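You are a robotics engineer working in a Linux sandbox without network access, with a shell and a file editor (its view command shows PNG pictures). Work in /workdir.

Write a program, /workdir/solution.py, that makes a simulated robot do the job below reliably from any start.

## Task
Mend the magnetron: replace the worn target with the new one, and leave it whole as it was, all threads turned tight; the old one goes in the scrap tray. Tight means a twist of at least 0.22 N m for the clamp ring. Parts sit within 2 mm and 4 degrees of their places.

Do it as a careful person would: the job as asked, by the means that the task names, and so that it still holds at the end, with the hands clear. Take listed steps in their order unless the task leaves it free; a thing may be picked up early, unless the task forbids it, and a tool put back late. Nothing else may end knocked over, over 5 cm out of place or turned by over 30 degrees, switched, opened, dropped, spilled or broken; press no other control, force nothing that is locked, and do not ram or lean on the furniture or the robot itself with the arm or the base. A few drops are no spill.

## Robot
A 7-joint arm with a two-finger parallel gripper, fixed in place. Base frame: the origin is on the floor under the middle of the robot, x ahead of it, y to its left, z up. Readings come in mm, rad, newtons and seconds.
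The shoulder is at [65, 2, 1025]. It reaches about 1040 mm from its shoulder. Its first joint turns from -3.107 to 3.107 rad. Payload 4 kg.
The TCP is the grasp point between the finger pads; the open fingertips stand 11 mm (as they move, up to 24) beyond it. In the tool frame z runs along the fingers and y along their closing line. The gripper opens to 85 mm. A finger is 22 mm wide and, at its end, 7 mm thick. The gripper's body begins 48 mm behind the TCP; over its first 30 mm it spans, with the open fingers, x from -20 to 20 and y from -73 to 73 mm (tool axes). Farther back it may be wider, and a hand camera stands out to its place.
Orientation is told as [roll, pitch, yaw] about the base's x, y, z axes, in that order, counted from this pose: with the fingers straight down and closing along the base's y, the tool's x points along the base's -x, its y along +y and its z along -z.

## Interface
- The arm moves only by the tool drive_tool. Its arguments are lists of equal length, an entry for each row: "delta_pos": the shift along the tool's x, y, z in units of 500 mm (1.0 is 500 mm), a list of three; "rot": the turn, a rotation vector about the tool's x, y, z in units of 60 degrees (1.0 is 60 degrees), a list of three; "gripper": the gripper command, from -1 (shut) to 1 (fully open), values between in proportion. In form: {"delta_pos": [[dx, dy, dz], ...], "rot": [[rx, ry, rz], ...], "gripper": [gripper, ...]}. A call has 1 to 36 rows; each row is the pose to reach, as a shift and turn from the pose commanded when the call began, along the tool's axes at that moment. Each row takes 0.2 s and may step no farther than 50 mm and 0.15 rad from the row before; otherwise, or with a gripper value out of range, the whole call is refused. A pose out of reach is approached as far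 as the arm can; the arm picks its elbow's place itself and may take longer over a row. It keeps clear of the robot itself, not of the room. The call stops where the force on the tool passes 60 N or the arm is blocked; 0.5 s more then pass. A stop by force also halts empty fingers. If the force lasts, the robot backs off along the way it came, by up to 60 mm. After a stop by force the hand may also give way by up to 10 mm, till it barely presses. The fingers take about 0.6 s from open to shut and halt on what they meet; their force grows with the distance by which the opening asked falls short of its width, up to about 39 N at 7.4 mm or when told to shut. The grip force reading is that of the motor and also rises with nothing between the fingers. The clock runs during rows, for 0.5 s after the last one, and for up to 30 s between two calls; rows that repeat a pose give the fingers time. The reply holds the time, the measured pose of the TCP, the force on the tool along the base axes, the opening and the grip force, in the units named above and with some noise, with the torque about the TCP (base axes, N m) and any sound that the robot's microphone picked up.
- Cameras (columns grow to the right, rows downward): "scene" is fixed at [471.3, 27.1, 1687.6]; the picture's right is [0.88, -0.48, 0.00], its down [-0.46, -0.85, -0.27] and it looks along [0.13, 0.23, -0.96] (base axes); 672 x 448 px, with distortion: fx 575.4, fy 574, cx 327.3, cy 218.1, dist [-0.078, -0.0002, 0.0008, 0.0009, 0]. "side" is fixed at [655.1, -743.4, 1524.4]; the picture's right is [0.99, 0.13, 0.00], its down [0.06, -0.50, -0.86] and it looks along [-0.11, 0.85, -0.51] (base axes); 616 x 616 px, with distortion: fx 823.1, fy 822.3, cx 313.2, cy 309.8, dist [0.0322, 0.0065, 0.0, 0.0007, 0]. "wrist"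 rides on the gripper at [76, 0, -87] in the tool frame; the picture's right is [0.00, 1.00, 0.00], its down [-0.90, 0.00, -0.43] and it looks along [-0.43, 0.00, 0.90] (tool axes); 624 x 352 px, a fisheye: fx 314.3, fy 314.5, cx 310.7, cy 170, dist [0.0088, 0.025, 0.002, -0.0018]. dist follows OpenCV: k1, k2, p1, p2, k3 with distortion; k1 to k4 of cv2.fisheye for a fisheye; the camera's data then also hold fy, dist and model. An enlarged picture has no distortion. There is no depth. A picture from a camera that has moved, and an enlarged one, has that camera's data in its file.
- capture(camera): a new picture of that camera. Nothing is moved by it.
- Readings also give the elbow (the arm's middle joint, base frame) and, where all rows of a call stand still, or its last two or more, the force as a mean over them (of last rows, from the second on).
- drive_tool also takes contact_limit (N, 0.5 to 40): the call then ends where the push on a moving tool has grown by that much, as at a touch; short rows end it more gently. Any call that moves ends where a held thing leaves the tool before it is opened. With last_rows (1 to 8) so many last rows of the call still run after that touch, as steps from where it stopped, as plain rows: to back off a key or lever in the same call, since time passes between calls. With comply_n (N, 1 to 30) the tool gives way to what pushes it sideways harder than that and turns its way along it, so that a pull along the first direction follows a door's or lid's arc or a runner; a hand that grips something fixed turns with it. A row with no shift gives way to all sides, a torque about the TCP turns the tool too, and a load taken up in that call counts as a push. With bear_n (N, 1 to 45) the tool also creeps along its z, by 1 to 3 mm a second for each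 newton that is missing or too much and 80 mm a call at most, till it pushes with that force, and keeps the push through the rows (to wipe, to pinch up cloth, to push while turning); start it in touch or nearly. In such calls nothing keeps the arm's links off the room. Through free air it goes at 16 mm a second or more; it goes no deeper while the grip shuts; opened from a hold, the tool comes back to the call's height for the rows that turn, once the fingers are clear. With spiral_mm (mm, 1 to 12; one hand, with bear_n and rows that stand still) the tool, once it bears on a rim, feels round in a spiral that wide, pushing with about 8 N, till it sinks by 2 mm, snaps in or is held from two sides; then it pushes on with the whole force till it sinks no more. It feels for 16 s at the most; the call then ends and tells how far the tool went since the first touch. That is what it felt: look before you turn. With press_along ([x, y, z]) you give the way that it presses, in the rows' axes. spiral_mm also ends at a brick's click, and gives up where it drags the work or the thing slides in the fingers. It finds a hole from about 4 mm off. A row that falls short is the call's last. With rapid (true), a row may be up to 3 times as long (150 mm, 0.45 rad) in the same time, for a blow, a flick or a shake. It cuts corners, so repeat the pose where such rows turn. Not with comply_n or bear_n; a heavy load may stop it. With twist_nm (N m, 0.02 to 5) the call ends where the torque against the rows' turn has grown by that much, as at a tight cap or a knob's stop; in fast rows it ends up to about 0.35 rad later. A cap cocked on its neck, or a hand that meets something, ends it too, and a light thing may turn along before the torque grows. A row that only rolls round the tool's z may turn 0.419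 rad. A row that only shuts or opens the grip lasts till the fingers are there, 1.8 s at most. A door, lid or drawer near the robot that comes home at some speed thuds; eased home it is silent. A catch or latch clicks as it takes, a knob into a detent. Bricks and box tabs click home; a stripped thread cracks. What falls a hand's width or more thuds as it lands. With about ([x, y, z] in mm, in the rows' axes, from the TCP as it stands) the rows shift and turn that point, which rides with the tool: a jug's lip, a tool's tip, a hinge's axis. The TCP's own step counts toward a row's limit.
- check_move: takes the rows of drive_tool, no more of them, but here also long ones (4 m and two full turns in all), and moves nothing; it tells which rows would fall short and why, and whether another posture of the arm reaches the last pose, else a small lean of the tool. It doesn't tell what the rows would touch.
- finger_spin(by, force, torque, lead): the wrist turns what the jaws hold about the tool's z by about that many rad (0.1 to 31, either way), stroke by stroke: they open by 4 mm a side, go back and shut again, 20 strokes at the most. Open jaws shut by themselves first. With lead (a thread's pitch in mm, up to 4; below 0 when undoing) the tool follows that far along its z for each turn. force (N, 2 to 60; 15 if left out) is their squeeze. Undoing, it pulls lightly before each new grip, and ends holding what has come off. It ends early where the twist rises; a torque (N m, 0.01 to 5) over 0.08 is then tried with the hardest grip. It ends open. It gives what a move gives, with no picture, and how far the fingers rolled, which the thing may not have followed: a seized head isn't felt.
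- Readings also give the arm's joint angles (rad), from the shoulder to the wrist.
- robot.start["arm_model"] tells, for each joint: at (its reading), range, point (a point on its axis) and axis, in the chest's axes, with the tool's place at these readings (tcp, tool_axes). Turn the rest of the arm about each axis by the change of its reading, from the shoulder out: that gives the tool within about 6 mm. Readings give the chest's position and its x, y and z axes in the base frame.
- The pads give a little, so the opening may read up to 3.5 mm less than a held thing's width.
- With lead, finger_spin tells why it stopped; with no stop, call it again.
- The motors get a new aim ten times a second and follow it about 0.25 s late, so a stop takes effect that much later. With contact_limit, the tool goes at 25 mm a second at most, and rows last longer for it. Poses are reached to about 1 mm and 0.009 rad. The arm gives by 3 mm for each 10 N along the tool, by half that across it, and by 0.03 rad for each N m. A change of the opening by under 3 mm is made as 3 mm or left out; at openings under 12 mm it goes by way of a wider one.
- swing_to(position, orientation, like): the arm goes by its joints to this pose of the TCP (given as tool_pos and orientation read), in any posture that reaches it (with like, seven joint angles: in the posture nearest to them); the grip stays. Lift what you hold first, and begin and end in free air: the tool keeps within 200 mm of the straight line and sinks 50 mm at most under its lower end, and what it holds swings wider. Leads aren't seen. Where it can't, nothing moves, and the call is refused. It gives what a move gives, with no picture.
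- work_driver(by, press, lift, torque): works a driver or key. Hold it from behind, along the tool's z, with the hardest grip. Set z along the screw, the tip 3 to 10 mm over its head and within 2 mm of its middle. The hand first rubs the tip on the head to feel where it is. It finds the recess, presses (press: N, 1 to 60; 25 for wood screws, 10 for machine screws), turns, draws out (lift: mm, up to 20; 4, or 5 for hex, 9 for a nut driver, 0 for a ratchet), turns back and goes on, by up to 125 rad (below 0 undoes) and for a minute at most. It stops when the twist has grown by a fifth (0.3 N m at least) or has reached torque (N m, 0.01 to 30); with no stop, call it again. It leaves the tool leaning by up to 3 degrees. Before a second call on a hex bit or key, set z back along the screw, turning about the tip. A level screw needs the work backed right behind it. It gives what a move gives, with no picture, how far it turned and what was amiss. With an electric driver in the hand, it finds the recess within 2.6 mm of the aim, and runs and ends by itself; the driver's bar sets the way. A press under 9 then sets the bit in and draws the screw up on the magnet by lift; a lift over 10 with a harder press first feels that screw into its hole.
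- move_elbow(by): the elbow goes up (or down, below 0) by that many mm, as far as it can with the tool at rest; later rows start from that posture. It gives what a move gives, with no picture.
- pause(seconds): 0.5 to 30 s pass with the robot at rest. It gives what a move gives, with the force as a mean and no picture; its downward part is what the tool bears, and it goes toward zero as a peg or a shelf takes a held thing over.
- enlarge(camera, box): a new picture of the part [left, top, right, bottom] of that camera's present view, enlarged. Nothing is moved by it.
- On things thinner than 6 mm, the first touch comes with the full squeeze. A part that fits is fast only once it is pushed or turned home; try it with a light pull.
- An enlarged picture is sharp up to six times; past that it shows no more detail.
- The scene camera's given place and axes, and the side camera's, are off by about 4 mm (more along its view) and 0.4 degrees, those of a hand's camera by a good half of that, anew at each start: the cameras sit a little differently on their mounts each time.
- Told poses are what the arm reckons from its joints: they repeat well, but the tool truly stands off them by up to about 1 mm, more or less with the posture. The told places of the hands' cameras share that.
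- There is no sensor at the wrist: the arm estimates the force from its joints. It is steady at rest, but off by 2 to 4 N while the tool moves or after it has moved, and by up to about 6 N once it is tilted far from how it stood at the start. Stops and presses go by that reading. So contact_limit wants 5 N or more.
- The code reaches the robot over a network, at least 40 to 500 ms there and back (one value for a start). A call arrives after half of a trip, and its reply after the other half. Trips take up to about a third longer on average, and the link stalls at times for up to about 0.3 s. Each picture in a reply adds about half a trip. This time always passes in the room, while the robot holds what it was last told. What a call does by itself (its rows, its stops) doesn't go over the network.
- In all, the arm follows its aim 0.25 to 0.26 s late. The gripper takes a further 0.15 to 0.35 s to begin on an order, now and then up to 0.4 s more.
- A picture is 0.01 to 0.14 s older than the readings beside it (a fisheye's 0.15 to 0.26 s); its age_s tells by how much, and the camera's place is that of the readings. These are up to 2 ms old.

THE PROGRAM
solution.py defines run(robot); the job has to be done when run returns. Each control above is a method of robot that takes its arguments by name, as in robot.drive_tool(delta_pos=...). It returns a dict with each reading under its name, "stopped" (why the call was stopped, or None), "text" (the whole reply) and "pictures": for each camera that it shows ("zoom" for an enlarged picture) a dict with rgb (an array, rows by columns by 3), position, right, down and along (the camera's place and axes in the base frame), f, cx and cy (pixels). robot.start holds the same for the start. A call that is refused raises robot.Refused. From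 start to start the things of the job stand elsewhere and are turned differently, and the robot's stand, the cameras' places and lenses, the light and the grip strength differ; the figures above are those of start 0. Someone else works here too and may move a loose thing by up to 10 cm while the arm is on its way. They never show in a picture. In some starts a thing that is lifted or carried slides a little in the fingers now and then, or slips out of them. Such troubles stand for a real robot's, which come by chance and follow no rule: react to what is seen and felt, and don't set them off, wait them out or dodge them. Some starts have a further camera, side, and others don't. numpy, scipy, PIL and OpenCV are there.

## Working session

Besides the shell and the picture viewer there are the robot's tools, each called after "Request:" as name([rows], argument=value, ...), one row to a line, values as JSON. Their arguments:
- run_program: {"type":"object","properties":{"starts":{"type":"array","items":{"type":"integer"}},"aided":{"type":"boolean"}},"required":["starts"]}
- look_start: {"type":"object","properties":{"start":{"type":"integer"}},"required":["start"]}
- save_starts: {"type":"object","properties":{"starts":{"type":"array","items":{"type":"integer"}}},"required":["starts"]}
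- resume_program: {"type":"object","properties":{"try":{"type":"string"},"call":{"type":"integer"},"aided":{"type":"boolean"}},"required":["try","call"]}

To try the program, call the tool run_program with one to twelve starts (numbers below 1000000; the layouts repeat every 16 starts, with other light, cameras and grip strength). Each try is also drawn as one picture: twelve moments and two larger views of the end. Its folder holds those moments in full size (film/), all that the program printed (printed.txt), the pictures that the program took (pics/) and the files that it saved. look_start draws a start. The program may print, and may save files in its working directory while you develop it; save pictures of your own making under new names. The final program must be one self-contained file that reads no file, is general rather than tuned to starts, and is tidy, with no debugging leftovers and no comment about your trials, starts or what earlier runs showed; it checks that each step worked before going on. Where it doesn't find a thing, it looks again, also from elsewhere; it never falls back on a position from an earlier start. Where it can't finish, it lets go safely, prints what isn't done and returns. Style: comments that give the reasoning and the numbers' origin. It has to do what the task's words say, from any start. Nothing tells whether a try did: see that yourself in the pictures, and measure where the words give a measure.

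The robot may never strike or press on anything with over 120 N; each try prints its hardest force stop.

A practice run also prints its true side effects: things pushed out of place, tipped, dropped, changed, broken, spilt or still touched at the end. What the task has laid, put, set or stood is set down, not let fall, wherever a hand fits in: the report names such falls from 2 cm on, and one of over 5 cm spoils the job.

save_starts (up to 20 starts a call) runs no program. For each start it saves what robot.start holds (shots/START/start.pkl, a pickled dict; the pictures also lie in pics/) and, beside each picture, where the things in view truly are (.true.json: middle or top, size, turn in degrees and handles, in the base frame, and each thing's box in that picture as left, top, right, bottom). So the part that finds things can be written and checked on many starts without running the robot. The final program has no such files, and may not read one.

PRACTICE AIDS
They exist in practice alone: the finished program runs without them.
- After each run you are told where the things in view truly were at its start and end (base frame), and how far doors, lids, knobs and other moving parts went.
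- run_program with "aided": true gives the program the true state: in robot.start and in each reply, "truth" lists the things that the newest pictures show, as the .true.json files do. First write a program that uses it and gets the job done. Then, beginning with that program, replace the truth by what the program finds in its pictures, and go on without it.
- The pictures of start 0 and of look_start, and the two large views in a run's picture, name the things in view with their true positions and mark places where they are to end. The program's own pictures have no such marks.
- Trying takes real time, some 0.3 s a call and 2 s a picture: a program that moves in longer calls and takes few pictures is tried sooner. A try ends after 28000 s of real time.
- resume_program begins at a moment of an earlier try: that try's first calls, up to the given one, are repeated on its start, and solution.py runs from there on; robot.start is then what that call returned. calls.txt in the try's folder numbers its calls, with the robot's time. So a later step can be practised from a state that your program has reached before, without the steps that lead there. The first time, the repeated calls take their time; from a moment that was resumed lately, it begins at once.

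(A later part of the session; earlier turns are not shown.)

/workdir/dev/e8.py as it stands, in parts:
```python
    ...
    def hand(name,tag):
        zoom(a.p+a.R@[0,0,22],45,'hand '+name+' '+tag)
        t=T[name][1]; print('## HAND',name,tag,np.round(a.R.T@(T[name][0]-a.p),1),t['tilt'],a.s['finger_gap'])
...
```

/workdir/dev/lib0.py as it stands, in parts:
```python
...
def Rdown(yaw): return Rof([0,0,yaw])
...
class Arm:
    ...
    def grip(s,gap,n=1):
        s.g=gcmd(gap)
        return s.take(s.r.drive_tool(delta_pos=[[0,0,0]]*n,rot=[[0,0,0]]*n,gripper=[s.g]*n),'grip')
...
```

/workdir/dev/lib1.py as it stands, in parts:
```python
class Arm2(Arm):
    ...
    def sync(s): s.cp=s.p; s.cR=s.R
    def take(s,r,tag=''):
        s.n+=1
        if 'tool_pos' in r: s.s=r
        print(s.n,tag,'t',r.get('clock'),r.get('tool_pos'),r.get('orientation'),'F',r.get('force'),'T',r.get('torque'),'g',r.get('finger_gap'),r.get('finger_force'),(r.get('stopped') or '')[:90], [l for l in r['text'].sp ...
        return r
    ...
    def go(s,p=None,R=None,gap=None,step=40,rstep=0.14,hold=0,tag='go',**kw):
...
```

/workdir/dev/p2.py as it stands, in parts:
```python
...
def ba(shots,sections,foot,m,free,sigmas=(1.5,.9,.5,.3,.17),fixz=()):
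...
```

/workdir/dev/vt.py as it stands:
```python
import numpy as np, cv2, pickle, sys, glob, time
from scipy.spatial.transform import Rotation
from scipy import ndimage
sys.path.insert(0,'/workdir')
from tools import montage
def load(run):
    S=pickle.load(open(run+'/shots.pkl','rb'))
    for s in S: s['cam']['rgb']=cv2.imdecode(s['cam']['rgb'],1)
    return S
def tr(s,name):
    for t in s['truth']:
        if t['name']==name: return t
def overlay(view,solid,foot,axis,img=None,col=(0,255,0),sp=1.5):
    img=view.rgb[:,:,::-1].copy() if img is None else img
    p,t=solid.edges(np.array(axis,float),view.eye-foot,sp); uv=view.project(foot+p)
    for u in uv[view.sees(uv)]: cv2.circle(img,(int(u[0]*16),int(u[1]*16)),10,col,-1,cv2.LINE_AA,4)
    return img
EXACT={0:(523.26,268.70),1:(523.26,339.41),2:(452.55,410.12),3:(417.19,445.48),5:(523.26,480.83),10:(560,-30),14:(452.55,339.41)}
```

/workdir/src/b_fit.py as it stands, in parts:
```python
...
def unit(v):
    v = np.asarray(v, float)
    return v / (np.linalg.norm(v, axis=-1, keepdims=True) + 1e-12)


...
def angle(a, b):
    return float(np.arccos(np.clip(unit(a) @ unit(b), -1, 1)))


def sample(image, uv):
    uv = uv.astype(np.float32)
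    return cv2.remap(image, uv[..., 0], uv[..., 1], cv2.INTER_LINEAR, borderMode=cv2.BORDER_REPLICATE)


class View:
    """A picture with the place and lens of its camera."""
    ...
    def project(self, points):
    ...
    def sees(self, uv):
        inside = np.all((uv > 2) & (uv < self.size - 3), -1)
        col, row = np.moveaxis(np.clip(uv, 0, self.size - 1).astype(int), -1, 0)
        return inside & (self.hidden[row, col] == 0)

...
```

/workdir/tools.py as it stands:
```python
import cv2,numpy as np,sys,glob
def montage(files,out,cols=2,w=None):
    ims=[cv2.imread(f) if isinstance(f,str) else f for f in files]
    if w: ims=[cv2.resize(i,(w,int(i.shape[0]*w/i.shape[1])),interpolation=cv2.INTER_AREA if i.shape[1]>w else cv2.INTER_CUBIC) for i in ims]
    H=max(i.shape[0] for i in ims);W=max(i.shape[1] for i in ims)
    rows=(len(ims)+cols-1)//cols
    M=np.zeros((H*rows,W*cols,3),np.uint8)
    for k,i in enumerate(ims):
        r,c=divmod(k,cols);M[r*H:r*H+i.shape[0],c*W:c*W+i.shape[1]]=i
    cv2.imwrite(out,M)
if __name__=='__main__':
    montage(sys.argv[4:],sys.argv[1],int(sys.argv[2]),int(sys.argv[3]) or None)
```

View /workdir/tmp/a.png

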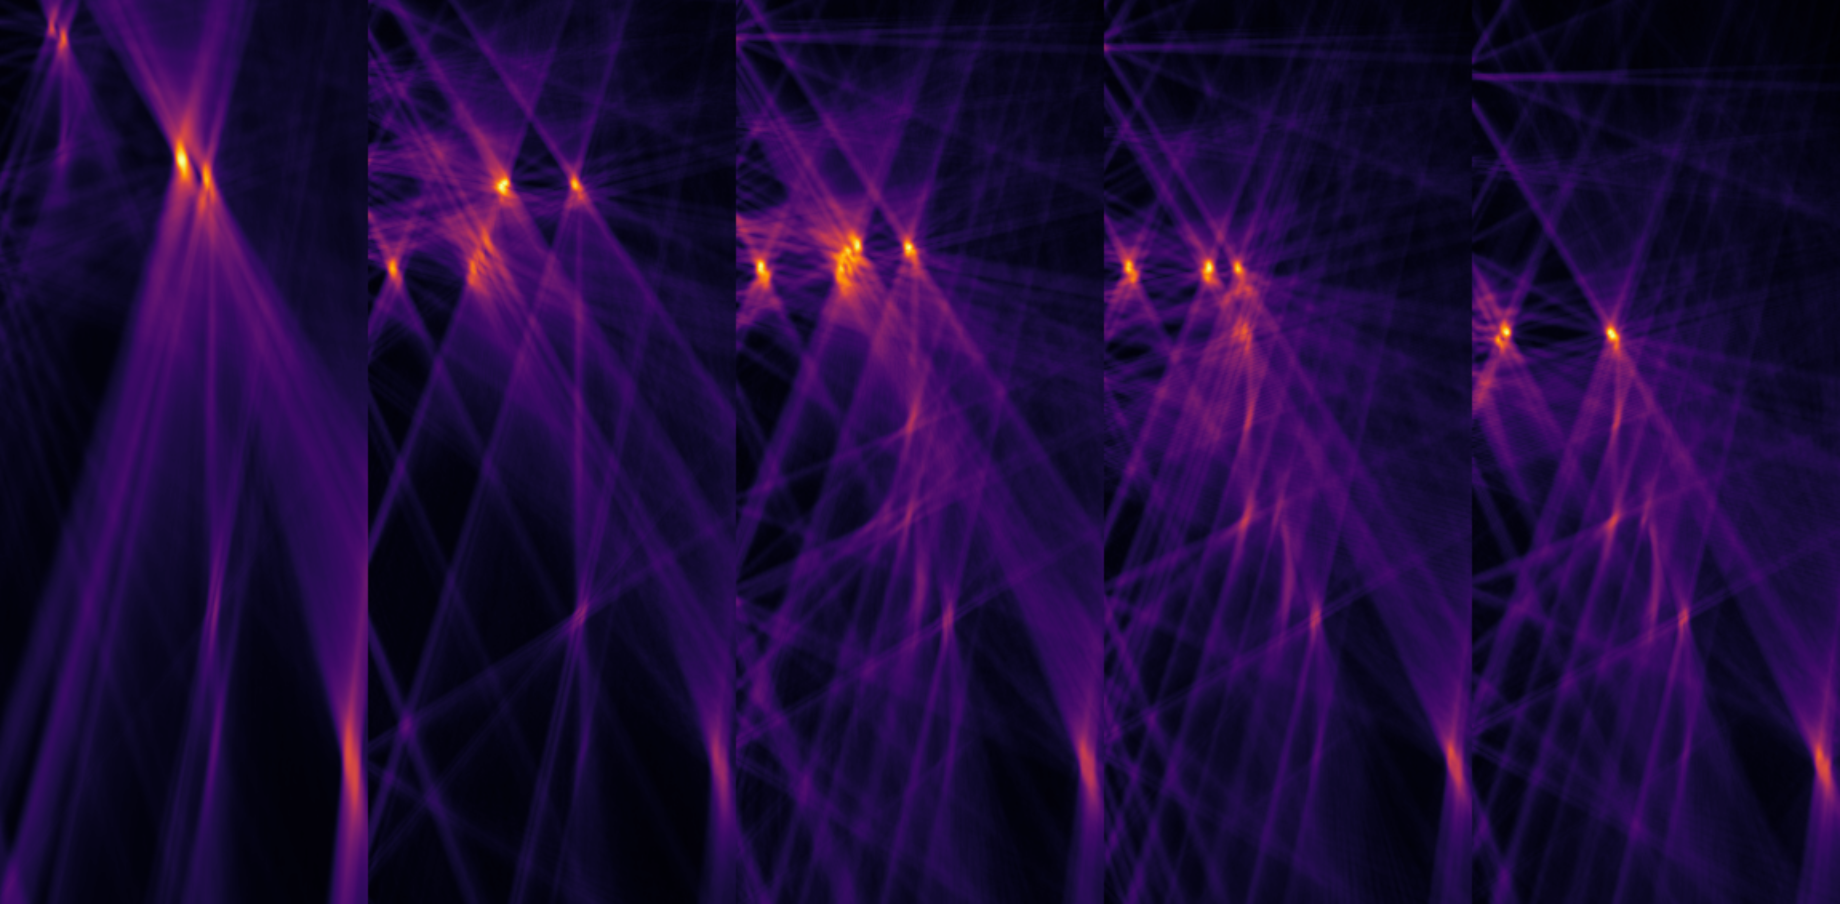

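```bash
cd /workdir; cat > dev/p3.py <<'E'
exec(open('dev/p2.py').read().split("if __name__=='__main__':\n    S=")[0])
S=load('runs/014_start16'); m,F=pickle.load(open('tmp/m16.pkl','rb'))
ims=[]
for s in S:
    if s['tag'].startswith('under'):
        v=View(s['cam']); ax=-s['R'][:,2]; y=s['R'][:,1]
        rr=np.arange(-35,35,.1); zz=np.arange(5,-60,-.1)
        P=s['p']+rr[None,:,None]*y+zz[:,None,None]*ax
        im=sample(v.rgb[:,:,::-1],v.project(P)).copy()
        for k in range(0,700,50):
            cv2.line(im,(k,0),(k,8),(255,255,255)); cv2.line(im,(0,k),(8,k),(255,255,255))
        ims.append(im); print(s['tag'],np.degrees(angle(v.eye-s['p'],ax)))
montage(ims,'tmp/a.png',2)
Z=[s for s in S if s['tag'].split()[-1] in('top','slant')]
free=dict(fl=[46,22],fl2=[45.3,23],cb=[28.5,23],col=[28.5,39.6],sh=[27.8,95],shw=[28.25,92.5],cov=[24.7,97.7],cb2=[25,95],knob=[10,112.5],ktop=[8.5,114],kb=[10,98],
  ib=[24.5,40],it=[24.5,51],it2=[23.5,52],pb=[19.6,52],pt=[19.9,75.2],pt2=[19.2,76],rb=[23.6,64],rt=[23.6,86.7],wt=[18.8,84],wb=[19,76.6])
free.update({'*shh':[19,95],'*rh':[17.2,87],'*rh2':[16,86],'*w1':[15,84],'*w2':[5,84],'*b1':[6.2,76],'*b2':[5.2,75],'*wm':[19,81]})
B=['fl','fl2','cb','col']; I=['ib','it','it2','pb']
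sec={'cover':B+['shw','sh','cb2','cov','kb','knob','ktop'],'shield':B+['shw','sh','*shh'],'ring':B+I+['rb','rt','*rh'],'worn':B+I+['pt','wb','wt','*w1','*w2','*wm'],'post':B+I+['pt','pt2','*b1']}
m,F,fr,q=ba(Z,sec,F,m,free,sigmas=(.4,.25,.17),fixz=['pt2','*shh','ktop'])
print(np.round(m,4),F)
for n in fr: print(n,fr[n],q[n])
pickle.dump((m,F),open('tmp/m16.pkl','wb'))
E
time python3 dev/p3.py
```

```text
under cover 91.40940004751397
under shield 91.4920918438065
under ring 91.8201002363019
under worn 91.33422398906961
[ 1.7925e+00 -1.0657e+00 -1.6986e+00  1.2000e-03  2.5000e-03  7.0000e-04] [522.99610397 268.73865289 740.        ]
fl [46.79 19.4 ] 0.5
fl2 [45.91 22.13] 0.64
cb [28.86 22.33] 0.41
col [28.94 39.75] 0.57
sh [28.09 94.83] 0.61
shw [28.51 92.25] 0.5
cov [25.   97.32] 0.69
cb2 [24.54 94.71] 0.75
knob [  9.96 112.45] 0.63
ktop [  8.47 114.  ] 0.56
kb [ 9.74 97.67] 0.42
ib [24.95 40.7 ] 0.46
it [24.91 49.9 ] 0.3
it2 [23.65 52.17] 0.53
pb [19.82 52.13] 0.65
pt [20.12 74.21] 0.63
pt2 [19.51 76.  ] 0.78
rb [24.01 63.67] 0.54
rt [23.78 86.63] 0.7
wt [18.96 83.93] 0.65
wb [19.62 76.  ] 0.65
*shh [19.34 95.  ] 0.54
*rh [17.32 86.61] 0.63
*rh2 [16. 86.] 0.0
*w1 [15.29 83.93] 0.65
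*w2 [ 5.04 83.97] 0.57
*b1 [ 6.28 76.03] 0.79
*b2 [ 5.2 75. ] 0.0
*wm [18.77 80.96] 0.0
real	0m6.869s
user	0m5.132s
sys	0m0.507s
```

View /workdir/tmp/a.png

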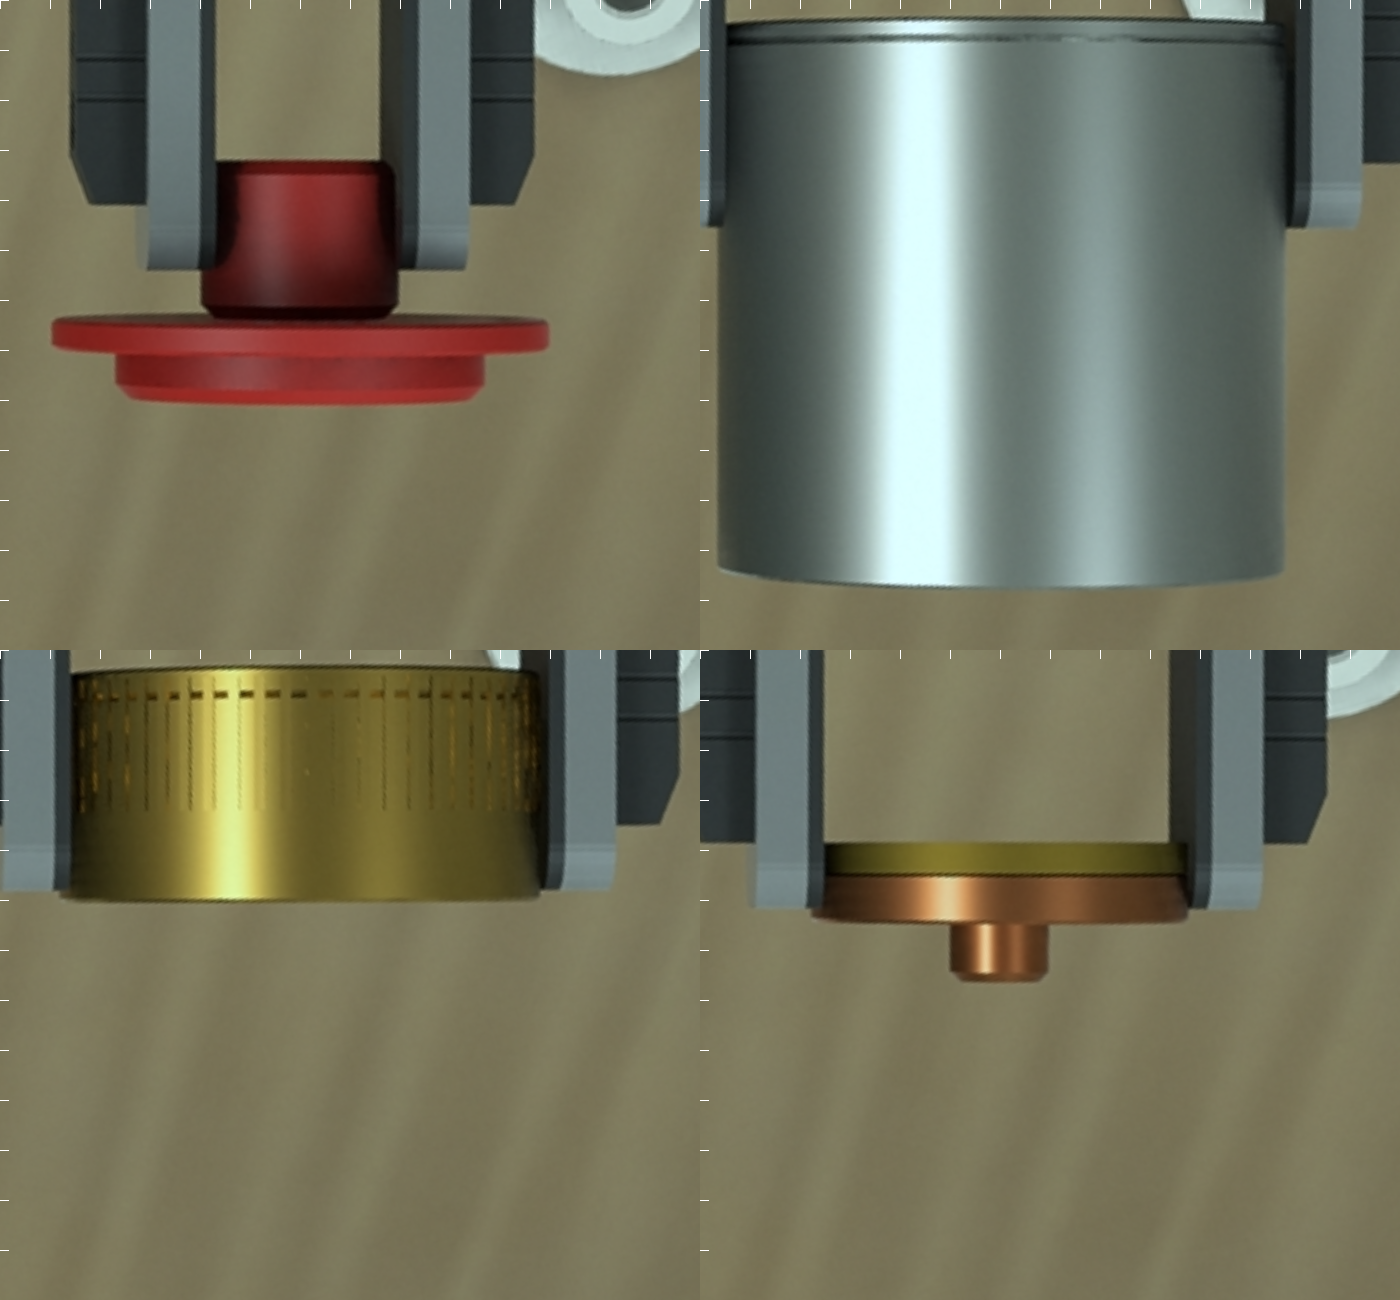

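```bash
cd /workdir
cat > dev/m2.py <<'E'
exec(open('dev/vt.py').read()); exec(open('src/b_fit.py').read())
import json
ims=[]
for st in range(16):
    S=pickle.load(open(f'shots/{st}/start.pkl','rb')); v=View(S['pictures']['scene'])
    T=json.load(open(glob.glob(f'shots/{st}/**/*scene*.true.json',recursive=True)[0]))
    T=T if isinstance(T,list) else T.get('things',T)
    c=[t for t in T if t['name'] in('shield','dust cover')]
    c=np.array(c[0]['centre']) if c else None
    print(st,np.round(v.eye),c,np.round(S['tool_pos']),S['chest position'],np.round(S['arm_model']['joints'][1]['point'] if 'joints' in S['arm_model'] else 0))
    if c is None: c=np.array([500,200,800.])
    g=np.arange(-350,350,2.); P=np.stack([c[0]-g[:,None]+0*g,c[1]-g[None,:]+0*g[:,None],740+0*g[:,None]*g],-1)
    uv=v.project(P); im=sample(v.rgb[:,:,::-1],uv); im[~v.sees(uv)]=0; ims.append(im)
montage(ims,'tmp/a.png',4)
print(S['arm_model'])
E
python3 dev/m2.py
```

```text
0 [ 471.   27. 1688.] [523. 269. 808.] [ 375.   34. 1125.] [0.1, 0.0, 1024.7] 0
1 [ 300.  107. 1664.] [523. 340. 808.] [ 451.   88. 1062.] [0.1, -0.0, 1024.6] 0
2 [ 314.  300. 1710.] [452. 410. 808.] [ 482.  252. 1044.] [0.0, -0.1, 1024.8] 0
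3 [   5.  303. 2038.] [417. 446. 808.] [ 434.  327. 1064.] [0.1, -0.1, 1024.6] 0
4 [ 406.  143. 1722.] [488. 304. 808.] [ 390.  242. 1108.] [0.0, 0.0, 1024.7] 0
5 [  58.  404. 2030.] [523. 481. 808.] [ 453.   78. 1058.] [-0.1, -0.3, 1025.0] 0
6 [ 636.   54. 1695.] [594. 410. 808.] [ 423.  180. 1053.] [0.1, -0.0, 1024.7] 0
7 [ 295.   81. 1723.] [453. 269. 808.] [ 309.  340. 1062.] [-0.2, -0.0, 1024.8] 0
8 [ 465.  119. 1699.] [559. 375. 808.] [ 217.  360. 1076.] [-0.0, -0.0, 1025.0] 0
9 [ 249.  149. 1706.] [488. 375. 808.] [ 105.  407. 1086.] [-0.0, 0.1, 1025.0] 0
10 [ 393. -171. 1706.] [560. -30. 808.] [ 441.  130. 1073.] [-0.0, -0.2, 1024.7] 0
11 [ 203.  307. 1697.] [417. 375. 808.] [ 395.  208. 1137.] [-0.2, 0.1, 1024.9] 0
12 [ 365.  456. 1718.] [452. 340. 808.] [ 444.  236. 1114.] [-0.2, -0.1, 1024.7] 0
13 [ 592.  264. 1725.] [488. 304. 808.] [ 459.   25. 1115.] [-0.1, 0.1, 1025.0] 0
14 [ 274.   74. 1652.] [452. 340. 808.] [ 238.  402. 1036.] [0.2, 0.1, 1024.9] 0
15 [ 270.  122. 1711.] [558. 304. 808.] [ 169.  336. 1102.] [-0.0, -0.0, 1024.8] 0
{'at': [1.25507, 0.09425, 0.00105, 1.57935, 0.00087, 1.46573, 1.89403], 'range': [[-3.05433, 3.05433], [-2.19911, 2.19911], [-3.05433, 3.05433], [0.03491, 2.53073], [-3.05433, 3.05433], [-2.04204, 2.04204], [-3.05433, 3.05433]], 'point': [[60.0, 0.0, -128.4], [65.1, -1.7, 0.0], [77.3, 15.2, 209.4], [77.4, 36.0, 418.9], [135.9, 235.0, 397.5], [168.6, 335.2, 386.6], [168.7, 335.5, 219.2]], 'axis': [[0.0, 0.0, 1.0], [-0.9506, 0.3105, 0.0], [-0.0292, -0.0895, -0.9956], [-0.9503, 0.3115, -0.0001], [-0.3098, -0.9452, 0.1026], [-0.9503, 0.3114, -0.001], [-0.0017, -0.0018, 1.0]], 'slides': [False, False, False, False, False, False, False], 'tcp': [168.9, 335.8, 77.1], 'tool_axes': [[-1.0, -0.0066, -0.0017], [-0.0066, 1.0, 0.0018], [0.0017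, 0.0018, -1.0]]}
```

View /workdir/tmp/a.png

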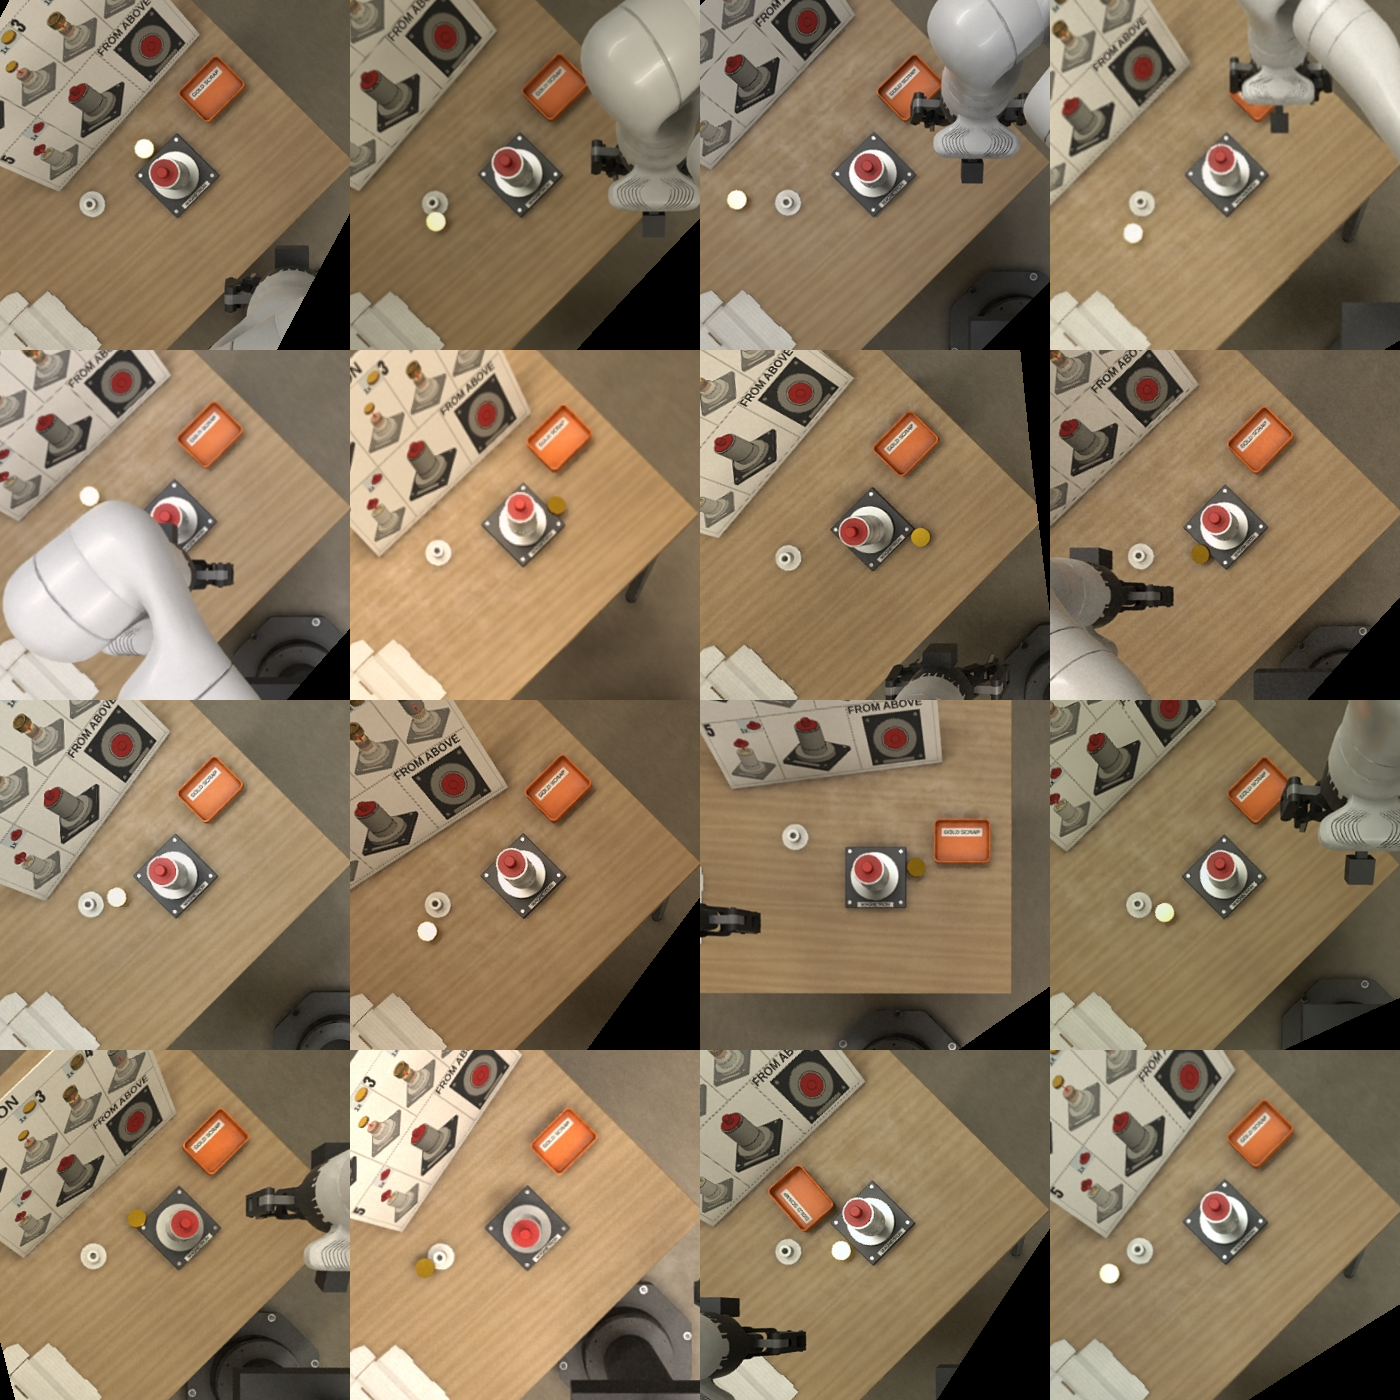

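```bash
cd /workdir; cat > dev/m3.py <<'E'
exec(open('dev/vt.py').read()); exec(open('src/b_fit.py').read())
import json
def ch(c): c=np.asarray(c,float)+4; return np.stack([np.log(c[...,0]/c[...,1]),np.log(c[...,2]/c[...,1]),np.log(c[...,1])],-1)
def ring(v,c,r,n=60):
    t=np.linspace(0,6.28,n); P=np.array(c,float)+np.stack([r*np.cos(t),r*np.sin(t),0*t],1); uv=v.project(P); k=v.sees(uv)
    return sample(v.rgb,uv[None])[0][k]
pts={k:[] for k in 'wood red tray gold paper floor brass steel copper'.split()}
def add(k,v,c,r,w):
    x=ring(v,c,r)
    if len(x)>20: pts[k].append(np.median(ch(x),0)-w)
for st in range(16):
    S=pickle.load(open(f'shots/{st}/start.pkl','rb')); v=View(S['pictures']['scene'])
    T=json.load(open(glob.glob(f'shots/{st}/**/*scene*.true.json',recursive=True)[0])); T=T if isinstance(T,list) else T.get('things',T)
    T={t['name']:np.array(t.get('centre',t.get('top')),float) for t in T}
    c=T['shield']; w=np.median(ch(ring(v,[c[0],c[1],740],105)),0); pts['wood'].append(w)
    add('red',v,[c[0],c[1],838],18,w); add('gold',v,T['new target']+[0,0,7],8,w)
    if 'scrap tray' in T: add('tray',v,[*T['scrap tray'][:2],744],30,w)
n=len(pts['wood']); L={k:len(x) for k,x in pts.items()}
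for run in glob.glob('runs/012_*'):
  for s in load(run):
    if 'dist' not in s['cam'] or s['cam'].get('model')!='fisheye' or s['tag'] in('park','start wrist'): continue
    v=View(s['cam']); T={t['name']:np.array(t.get('centre',t.get('top')),float) for t in s['truth']}; c=EXACT[int(run.split('start')[1])]
    x=ring(v,[*c,740],105,200); x=x[x[:,1]>70]
    if len(x)<60: continue
    w=np.median(ch(x),0); pts['wood'].append(w)
    def far(n): return n in T and np.linalg.norm(T[n]-s['p'])>60 and v.project(T[n])[1]<200
    if far('dust cover'): add('red',v,T['dust cover']-[0,0,4],18,w)
    if far('new target') and T['new target'][2]<760: add('gold',v,T['new target']+[0,0,7],8,w)
    if far('scrap tray'): add('tray',v,[*T['scrap tray'][:2],744],30,w)
    if far('shield') and T['shield'][2]<790: add('steel',v,T['shield']+[0,0,27.5],24,w)
    if far('clamp ring') and T['clamp ring'][2]<790: add('brass',v,T['clamp ring']+[0,0,11.5],20.5,w)
np.set_printoptions(precision=2,suppress=True,linewidth=200)
for k,x in pts.items():
    x=np.array(x)
    for nm,y in (('scene',x[:L[k]]),('wrist',x[L[k]:])):
        if len(y): print(k,nm,len(y),'min',y.min(0),'med',np.median(y,0),'max',y.max(0))
print(np.array(pts['gold'])[::2].T)
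E
python3 dev/m3.py
```

```text
wood scene 16 min [ 0.13 -0.35  4.68] med [ 0.18 -0.3   4.92] max [ 0.23 -0.2   5.13]
wood wrist 71 min [ 0.15 -0.37  4.74] med [ 0.17 -0.33  4.96] max [ 0.23 -0.23  5.31]
red scene 16 min [ 0.52  0.17 -0.75] med [ 0.6   0.2  -0.51] max [ 0.82  0.21 -0.38]
red wrist 39 min [ 0.55  0.17 -1.04] med [ 0.85  0.21 -0.73] max [ 1.    0.23 -0.35]
tray scene 16 min [-0.13 -0.34 -0.18] med [ 0.39 -0.17 -0.11] max [0.46 0.23 0.24]
tray wrist 27 min [ 0.15 -0.4  -0.32] med [ 0.41 -0.28 -0.1 ] max [ 0.46 -0.09  0.16]
gold scene 16 min [-0.19 -1.26 -0.27] med [-0.13  0.18  0.52] max [0.12 0.33 0.8 ]
gold wrist 38 min [-0.19 -1.33 -0.66] med [ 0.08 -1.13 -0.15] max [0.33 0.37 0.79]
brass wrist 14 min [-0.21 -0.54 -0.26] med [ 0.02 -0.39  0.28] max [0.09 0.14 0.73]
steel wrist 16 min [-0.17  0.18 -0.11] med [-0.14  0.21  0.21] max [-0.13  0.32  0.57]
[[-0.18 -0.15 -0.13  0.04 -0.13  0.11  0.09 -0.17  0.13  0.1   0.33  0.11  0.1   0.06 -0.17  0.1  -0.17 -0.19  0.08  0.08  0.09 -0.06  0.08 -0.17 -0.18  0.08  0.09]
 [ 0.28  0.19  0.18 -1.12  0.23 -1.26 -1.16  0.3  -1.33 -1.27 -1.1  -1.16 -1.28 -1.12  0.29 -1.29  0.34  0.19 -1.13 -1.07 -1.18 -0.58 -1.16 -0.15  0.37 -1.18 -1.24]
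 [ 0.73  0.69  0.49  0.18  0.45 -0.26 -0.06  0.61 -0.37 -0.16 -0.66 -0.16 -0.23 -0.01  0.59 -0.3   0.53  0.79  0.02 -0.04 -0.14  0.43 -0.15  0.52  0.56 -0.16 -0.35]]
```

```bash
cd /workdir; grep -h "stopped in row" runs/014_start16/printed.txt | cut -c1-100 | head -3; grep -rh -o "stopped in row [0-9]*: .*" runs/*/calls.txt 2>/dev/null | sed 's/row [0-9]*/row N/' | sort | uniq -c | head; head -c 600 runs/014_start16/calls.txt; grep -rh -i "check_move\|would fall\|all rows" runs/00*/printed.txt | cut -c1-500 | head -8; ls runs/014_start16 runs/014_start16/film; ls shots/*/ | grep -c side
```

```text
52 go t 86.6 [317.9, 346.5, 783.4] [-0.004, 0.0, -0.641] F [-0.9, 1.0, 1.6] T [-0.29, -0.15, -0.02] 
87 go t 141.7 [368.2, 268.8, 794.8] [0.001, -0.002, -0.853] F [-0.9, 0.6, -0.9] T [-0.19, -0.06, 0.1
157 go t 264.3 [434.5, 180.5, 763.0] [-0.002, -0.002, -1.129] F [-1.4, 0.9, 1.3] T [-0.02, -0.26, 0.
1 3.7 s swing_to
2 5.1 s drive_tool
3 6.0 s drive_tool
4 7.2 s drive_tool
5 8.0 s drive_tool
6 8.1 s enlarge
7 8.4 s capture
8 10.0 s drive_tool
9 10.8 s drive_tool
10 10.9 s enlarge
11 11.1 s capture
12 13.8 s drive_tool
13 14.6 s drive_tool
14 14.7 s enlarge
15 14.9 s capture
16 17.5 s drive_tool
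17 18.4 s drive_tool
18 18.5 s enlarge
19 18.7 s capture
20 22.2 s drive_tool
21 23.0 s drive_tool
22 24.0 s drive_tool
23 26.9 s drive_tool
24 27.7 s drive_tool
25 27.8 s enlarge
26 28.1 s capture
27 29.8 s drive_tool
28 30.6 s drive_tool
29 30.8 s enlarge
30 31.0 s capture
31 33.9 s drive_tool
32 runs/014_start16:
calls.txt
film
film.png
pics
printed.txt
shots.pkl
solution.py

runs/014_start16/film:
00_0s.png
01_23s.png
02_40s.png
03_61s.png
04_85s.png
05_103s.png
06_130s.png
07_154s.png
08_195s.png
09_245s.png
10_290s.png
11_356s.png
0
```

```bash
cd /workdir; sed -n 50,54p runs/014_start16/printed.txt | cut -c1-260; cat > dev/e10.py <<'E'
def run(robot):
    a=Arm2(robot); x,y=400,100; az=np.arctan2(y,x-60); 
    r=robot.swing_to(position=[x,y,900],orientation=[0,0,0.13],like=[az,0.6,0,1.5,0,1.1,np.pi/2]); a.take(r); a.sync()
    print(r['text']); print(r.keys())
    for d,w in (([[0,0,.1]],[[0,0,0]]),([[-1.2,0,0]],[[0,0,0]]),([[0,0,0]],[[0,0,2.9]]),([[0,0,0]],[[0,0,-2.9]]),([[0,0,0],[0,0,0]],[[0,0,2.9],[0,0,5.8]]),([[0,0,0]],[[0,-1.4,0]])):
        try:
            r=robot.check_move(delta_pos=d,rot=w,gripper=[1]*len(d)); print('##',d,w,{k:v for k,v in r.items() if k not in('pictures','truth')})
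        except robot.Refused as e: print('## refused',e)
    out=[]
    for yaw,g in ((0.13,85),(0.13+np.pi/2,85),(0.13+np.pi/2,40)):
        a.go([x,y,900],Rdown(yaw),gap=g); a.grip(g); cam=robot.start['pictures']['side']; u=project(cam,np.array([[x,y,1010.]]))[0]
        c=robot.enlarge(camera='side',box=[int(u[0]-150),int(u[1]-150),int(u[0]+150),int(u[1]+150)])['pictures']['zoom']; out.append((c,a.p,a.R))
    r=a.go([x,y,745],step=20,contact_limit=6); print(r['text'])
    r=a.go([x,y,900])
    r=a.go([900,y,900]); print(r['text'])
    pickle.dump(out,open('hand.pkl','wb')); print(' '*1600)
E
cat dev/lib0.py dev/lib1.py dev/e10.py | sed 's/r=a.go(\[900,y,900\])/r=a.go([700,-500,900])/' > solution.py
```

```text
50 go t 84.2 [318.4, 346.2, 884.8] [0.0, 0.0, -0.642] F [-0.4, -0.7, 0.4] T [0.05, -0.1, 0.08] g 19.5 35.8  
51 go t 85.4 [318.4, 346.5, 783.7] [-0.004, 0.0, -0.641] F [0.0, -0.1, 5.7] T [-0.35, -0.18, 0.21] g 19.5 36.0  
52 go t 86.6 [317.9, 346.5, 783.4] [-0.004, 0.0, -0.641] F [-0.9, 1.0, 1.6] T [-0.29, -0.15, -0.02] g 19.5 35.8 stopped in row 3: the force on the tool changed by as much as was asked; the commanded pos 
53 grip t 87.8 [318.1, 346.5, 783.3] [-0.004, 0.0, -0.642] F [-0.5, 1.1, 0.4] T [-0.27, -0.15, -0.01] g 40.3 0.0  
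54 go t 89.1 [318.6, 346.5, 900.9] [0.0, 0.0, -0.642] F [-0.7, -0.5, 1.3] T [0.05, -0.19, 0.24] g 40.3 0.0  
```

Request:
run_program(starts=[0])

```text
start 0: the program ran to its end; ended at 23 s after 19 calls; force stops 0; side effects: none; picture: runs/015_start0/film.png
truly, at the start (base frame, mm): new target middle [576.0, 332.0, 747.0], turned 24.0 degrees; shield middle [523.0, 269.0, 808.0], turned -45.0 degrees; dust cover middle [523.0, 269.0, 842.0], turned -45.0 degrees; scrap tray top [693.0, 198.0, 744.0], turned -45.0 degrees
truly, at the end (base frame, mm): new target middle [576.0, 332.0, 747.0], turned 24.0 degrees; shield middle [523.0, 269.0, 808.0], turned -45.0 degrees; dust cover middle [523.0, 269.0, 842.0], turned -45.0 degrees; scrap tray top [693.0, 198.0, 744.0], turned -45.0 degrees; scrap tray middle [693.0, 198.0, 750.0], turned -45.0 degrees
truly, parts that move: white specimen carton inner wall turns from 90 (shut) to 0 (open) degrees: 0 at the start, 0 to 0 on the way, 0 at the end
 turn about the tool's z of: [6.283, 0.0]
chest position: [0.1, 0.0, 1024.7]
chest axes: [[1.0, 0.0, 0.0], [0.0, 1.0, 0.0], [0.0, 0.0, 1.0]]
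9 go t 22.1 [395.5, 100.9, 948.9] [0.0, 0.0, 1.63] F [1.6, -1.0, 2.0] T [0.16, 0.39, 0.07] g 39.5 0.1  
10 go t 22.9 [395.6, 101.0, 948.5] [0.0, 0.0, 1.63] F [1.7, -1.1, 2.1] T [0.17, 0.39, 0.06] g 39.5 0.1  
clock: 22.9
tool_pos: [395.6, 101.0, 948.5]
orientation: [0.0, 0.0, 1.63]
force: [1.7, -1.1, 2.1]
torque: [0.17, 0.39, 0.06]
finger_gap: 39.5
finger_force: 0.1
joint angles: [-0.393, 1.386, -2.183, 1.93, 1.138, 2.053, 3.068]
elbow: [435.0, -172.1, 1107.1]
out of reach, approached as far as the arm can: row 1 (row 1: joint 6, 7 at its end (1 is at the shoulder); short by 41.0 mm and 0.0 rad)
joints allow a turn about the tool's z of: [6.283, 0.0]
chest position: [0.1, 0.0, 1024.7]
chest axes: [[1.0, 0.0, 0.0], [0.0, 1.0, 0.0], [0.0, 0.0, 1.0]]
```

```bash
cd /workdir; grep -v '^ *$' runs/015_start0/printed.txt | grep -v "^chest\|^clock\|^torque\|^force:\|^finger_" | cut -c1-700 | head -40; cat > dev/m4.py <<'E'
exec(open('dev/vt.py').read()); exec(open('src/b_fit.py').read())
ims=[]
for c,p,R in pickle.load(open('runs/015_start0/hand.pkl','rb')):
    v=View(c); d=unit(v.eye-p); h=R[:,0] if abs(R[:,0]@d)<abs(R[:,1]@d) else R[:,1]
    print(np.round(R.T@d,2))
    rr=np.arange(-120,120,.5); zz=np.arange(-260,40,.5); P=p+rr[None,:,None]*h+zz[:,None,None]*R[:,2]
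    im=sample(v.rgb[:,:,::-1],v.project(P)).copy()
    for k in range(0,600,40): cv2.line(im,(k,0),(k,600),(255,255,0) if k==240 else (90,90,90)); cv2.line(im,(0,k),(480,k),(255,255,0) if k==520 else (90,90,90))
    ims.append(im)
montage(ims,'tmp/a.png',3)
E
python3 dev/m4.py
```

```text
1  t 6.5 [400.0, 99.9, 899.9] [-0.002, 0.0, 0.132] F [3.0, -1.4, 1.9] T [0.33, 0.42, -0.03] g 85.2 0.1  
tool_pos: [400.0, 99.9, 899.9]
orientation: [-0.002, 0.0, 0.132]
joint angles: [-0.421, 0.489, -0.967, 2.002, 0.511, 0.915, 2.457]
elbow: [232.9, -86.0, 1399.0]
dict_keys(['stopped', 'text', 'clock', 'tool_pos', 'orientation', 'force', 'torque', 'finger_gap', 'finger_force', 'joint angles', 'elbow', 'chest position', 'chest axes', 'pictures'])
## [[0, 0, 0.1]] [[0, 0, 0]] {'stopped': None, 'text': 'every row is in reach', 'every row is in reach': ''}
## [[-1.2, 0, 0]] [[0, 0, 0]] {'stopped': None, 'text': 'would fall short: row 1 (row 1: joint 4, 7 at its end (1 is at the shoulder); short by 240.0 mm and 0.0 rad; no clear posture reaches the last pose from here)', 'would fall short': 'row 1 (row 1: joint 4, 7 at its end (1 is at the shoulder); short by 240.0 mm and 0.0 rad; no clear posture reaches the last pose from here)'}
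## [[0, 0, 0]] [[0, 0, 2.9]] {'stopped': None, 'text': 'every row is in reach', 'every row is in reach': ''}
## [[0, 0, 0]] [[0, 0, -2.9]] {'stopped': None, 'text': 'would fall short: row 1 (row 1: joint 6, 7 at its end (1 is at the shoulder); short by 1.0 mm and 1.536 rad; another posture of the arm reaches the last pose)', 'would fall short': 'row 1 (row 1: joint 6, 7 at its end (1 is at the shoulder); short by 1.0 mm and 1.536 rad; another posture of the arm reaches the last pose)'}
## [[0, 0, 0], [0, 0, 0]] [[0, 0, 2.9], [0, 0, 5.8]] {'stopped': None, 'text': 'every row is in reach', 'every row is in reach': ''}
## [[0, 0, 0]] [[0, -1.4, 0]] {'stopped': None, 'text': 'would fall short: row 1 (row 1: joint 4 at its end (1 is at the shoulder); short by 0.0 mm and 0.908 rad; no clear posture reaches the last pose from here; it does with the tool turned by [-0.052, 0.0, -0.524] rad about the base axes)', 'would fall short': 'row 1 (row 1: joint 4 at its end (1 is at the shoulder); short by 0.0 mm and 0.908 rad; no clear posture reaches the last pose from here; it does with the tool turned by [-0.052, 0.0, -0.524] rad about the base axes)'}
2 go t 8.0 [400.0, 99.9, 900.0] [-0.002, 0.0, 0.132] F [2.9, -1.5, 1.7] T [0.35, 0.42, -0.03] g 85.2 0.0  
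3 grip t 8.8 [400.0, 99.9, 900.0] [-0.002, 0.0, 0.132] F [2.9, -1.4, 1.6] T [0.33, 0.4, -0.03] g 85.2 0.1  
4 go t 12.1 [399.8, 100.5, 899.7] [0.0, -0.003, 1.639] F [0.8, -0.7, 1.4] T [0.23, 0.15, 0.11] g 85.2 0.0  
5 grip t 12.9 [399.5, 100.5, 899.8] [0.0, 0.0, 1.639] F [0.7, -0.2, 1.5] T [0.16, 0.13, 0.08] g 85.2 0.2  
6 go t 14.7 [399.5, 100.4, 899.9] [0.0, 0.0, 1.639] F [0.7, -0.1, 1.6] T [0.14, 0.12, 0.07] g 39.5 0.0  
7 grip t 15.5 [399.5, 100.4, 899.9] [0.0, 0.0, 1.639] F [0.8, -0.2, 1.6] T [0.17, 0.13, 0.07] g 39.5 0.1  
8 go t 20.5 [397.3, 100.5, 794.5] [0.0, 0.0, 1.63] F [1.4, -1.8, -0.2] T [0.33, 0.29, -0.04] g 39.5 0.1  
tool_pos: [397.3, 100.5, 794.5]
orientation: [0.0, 0.0, 1.63]
joint angles: [-0.398, 1.749, -2.016, 2.129, 1.487, 2.04, 3.06]
elbow: [437.0, -174.0, 955.9]
out of reach, approached as far as the arm can: row 6 (row 6: joint 6, 7 at its end (1 is at the shoulder); short by 11.0 mm and 0.0 rad)
joints allow a turn about the tool's z of: [6.283, 0.0]
9 go t 22.1 [395.5, 100.9, 948.9] [0.0, 0.0, 1.63] F [1.6, -1.0, 2.0] T [0.16, 0.39, 0.07] g 39.5 0.1  
10 go t 22.9 [395.6, 101.0, 948.5] [0.0, 0.0, 1.63] F [1.7, -1.1, 2.1] T [0.17, 0.39, 0.06] g 39.5 0.1  
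tool_pos: [395.6, 101.0, 948.5]
orientation: [0.0, 0.0, 1.63]
joint angles: [-0.393, 1.386, -2.183, 1.93, 1.138, 2.053, 3.068]
elbow: [435.0, -172.1, 1107.1]
out of reach, approached as far as the arm can: row 1 (row 1: joint 6, 7 at its end (1 is at the shoulder); short by 41.0 mm and 0.0 rad)
joints allow a turn about the tool's z of: [6.283, 0.0]
[-0.13 -0.81 -0.58]
[ 0.8  -0.18 -0.58]
[ 0.8  -0.18 -0.58]
```

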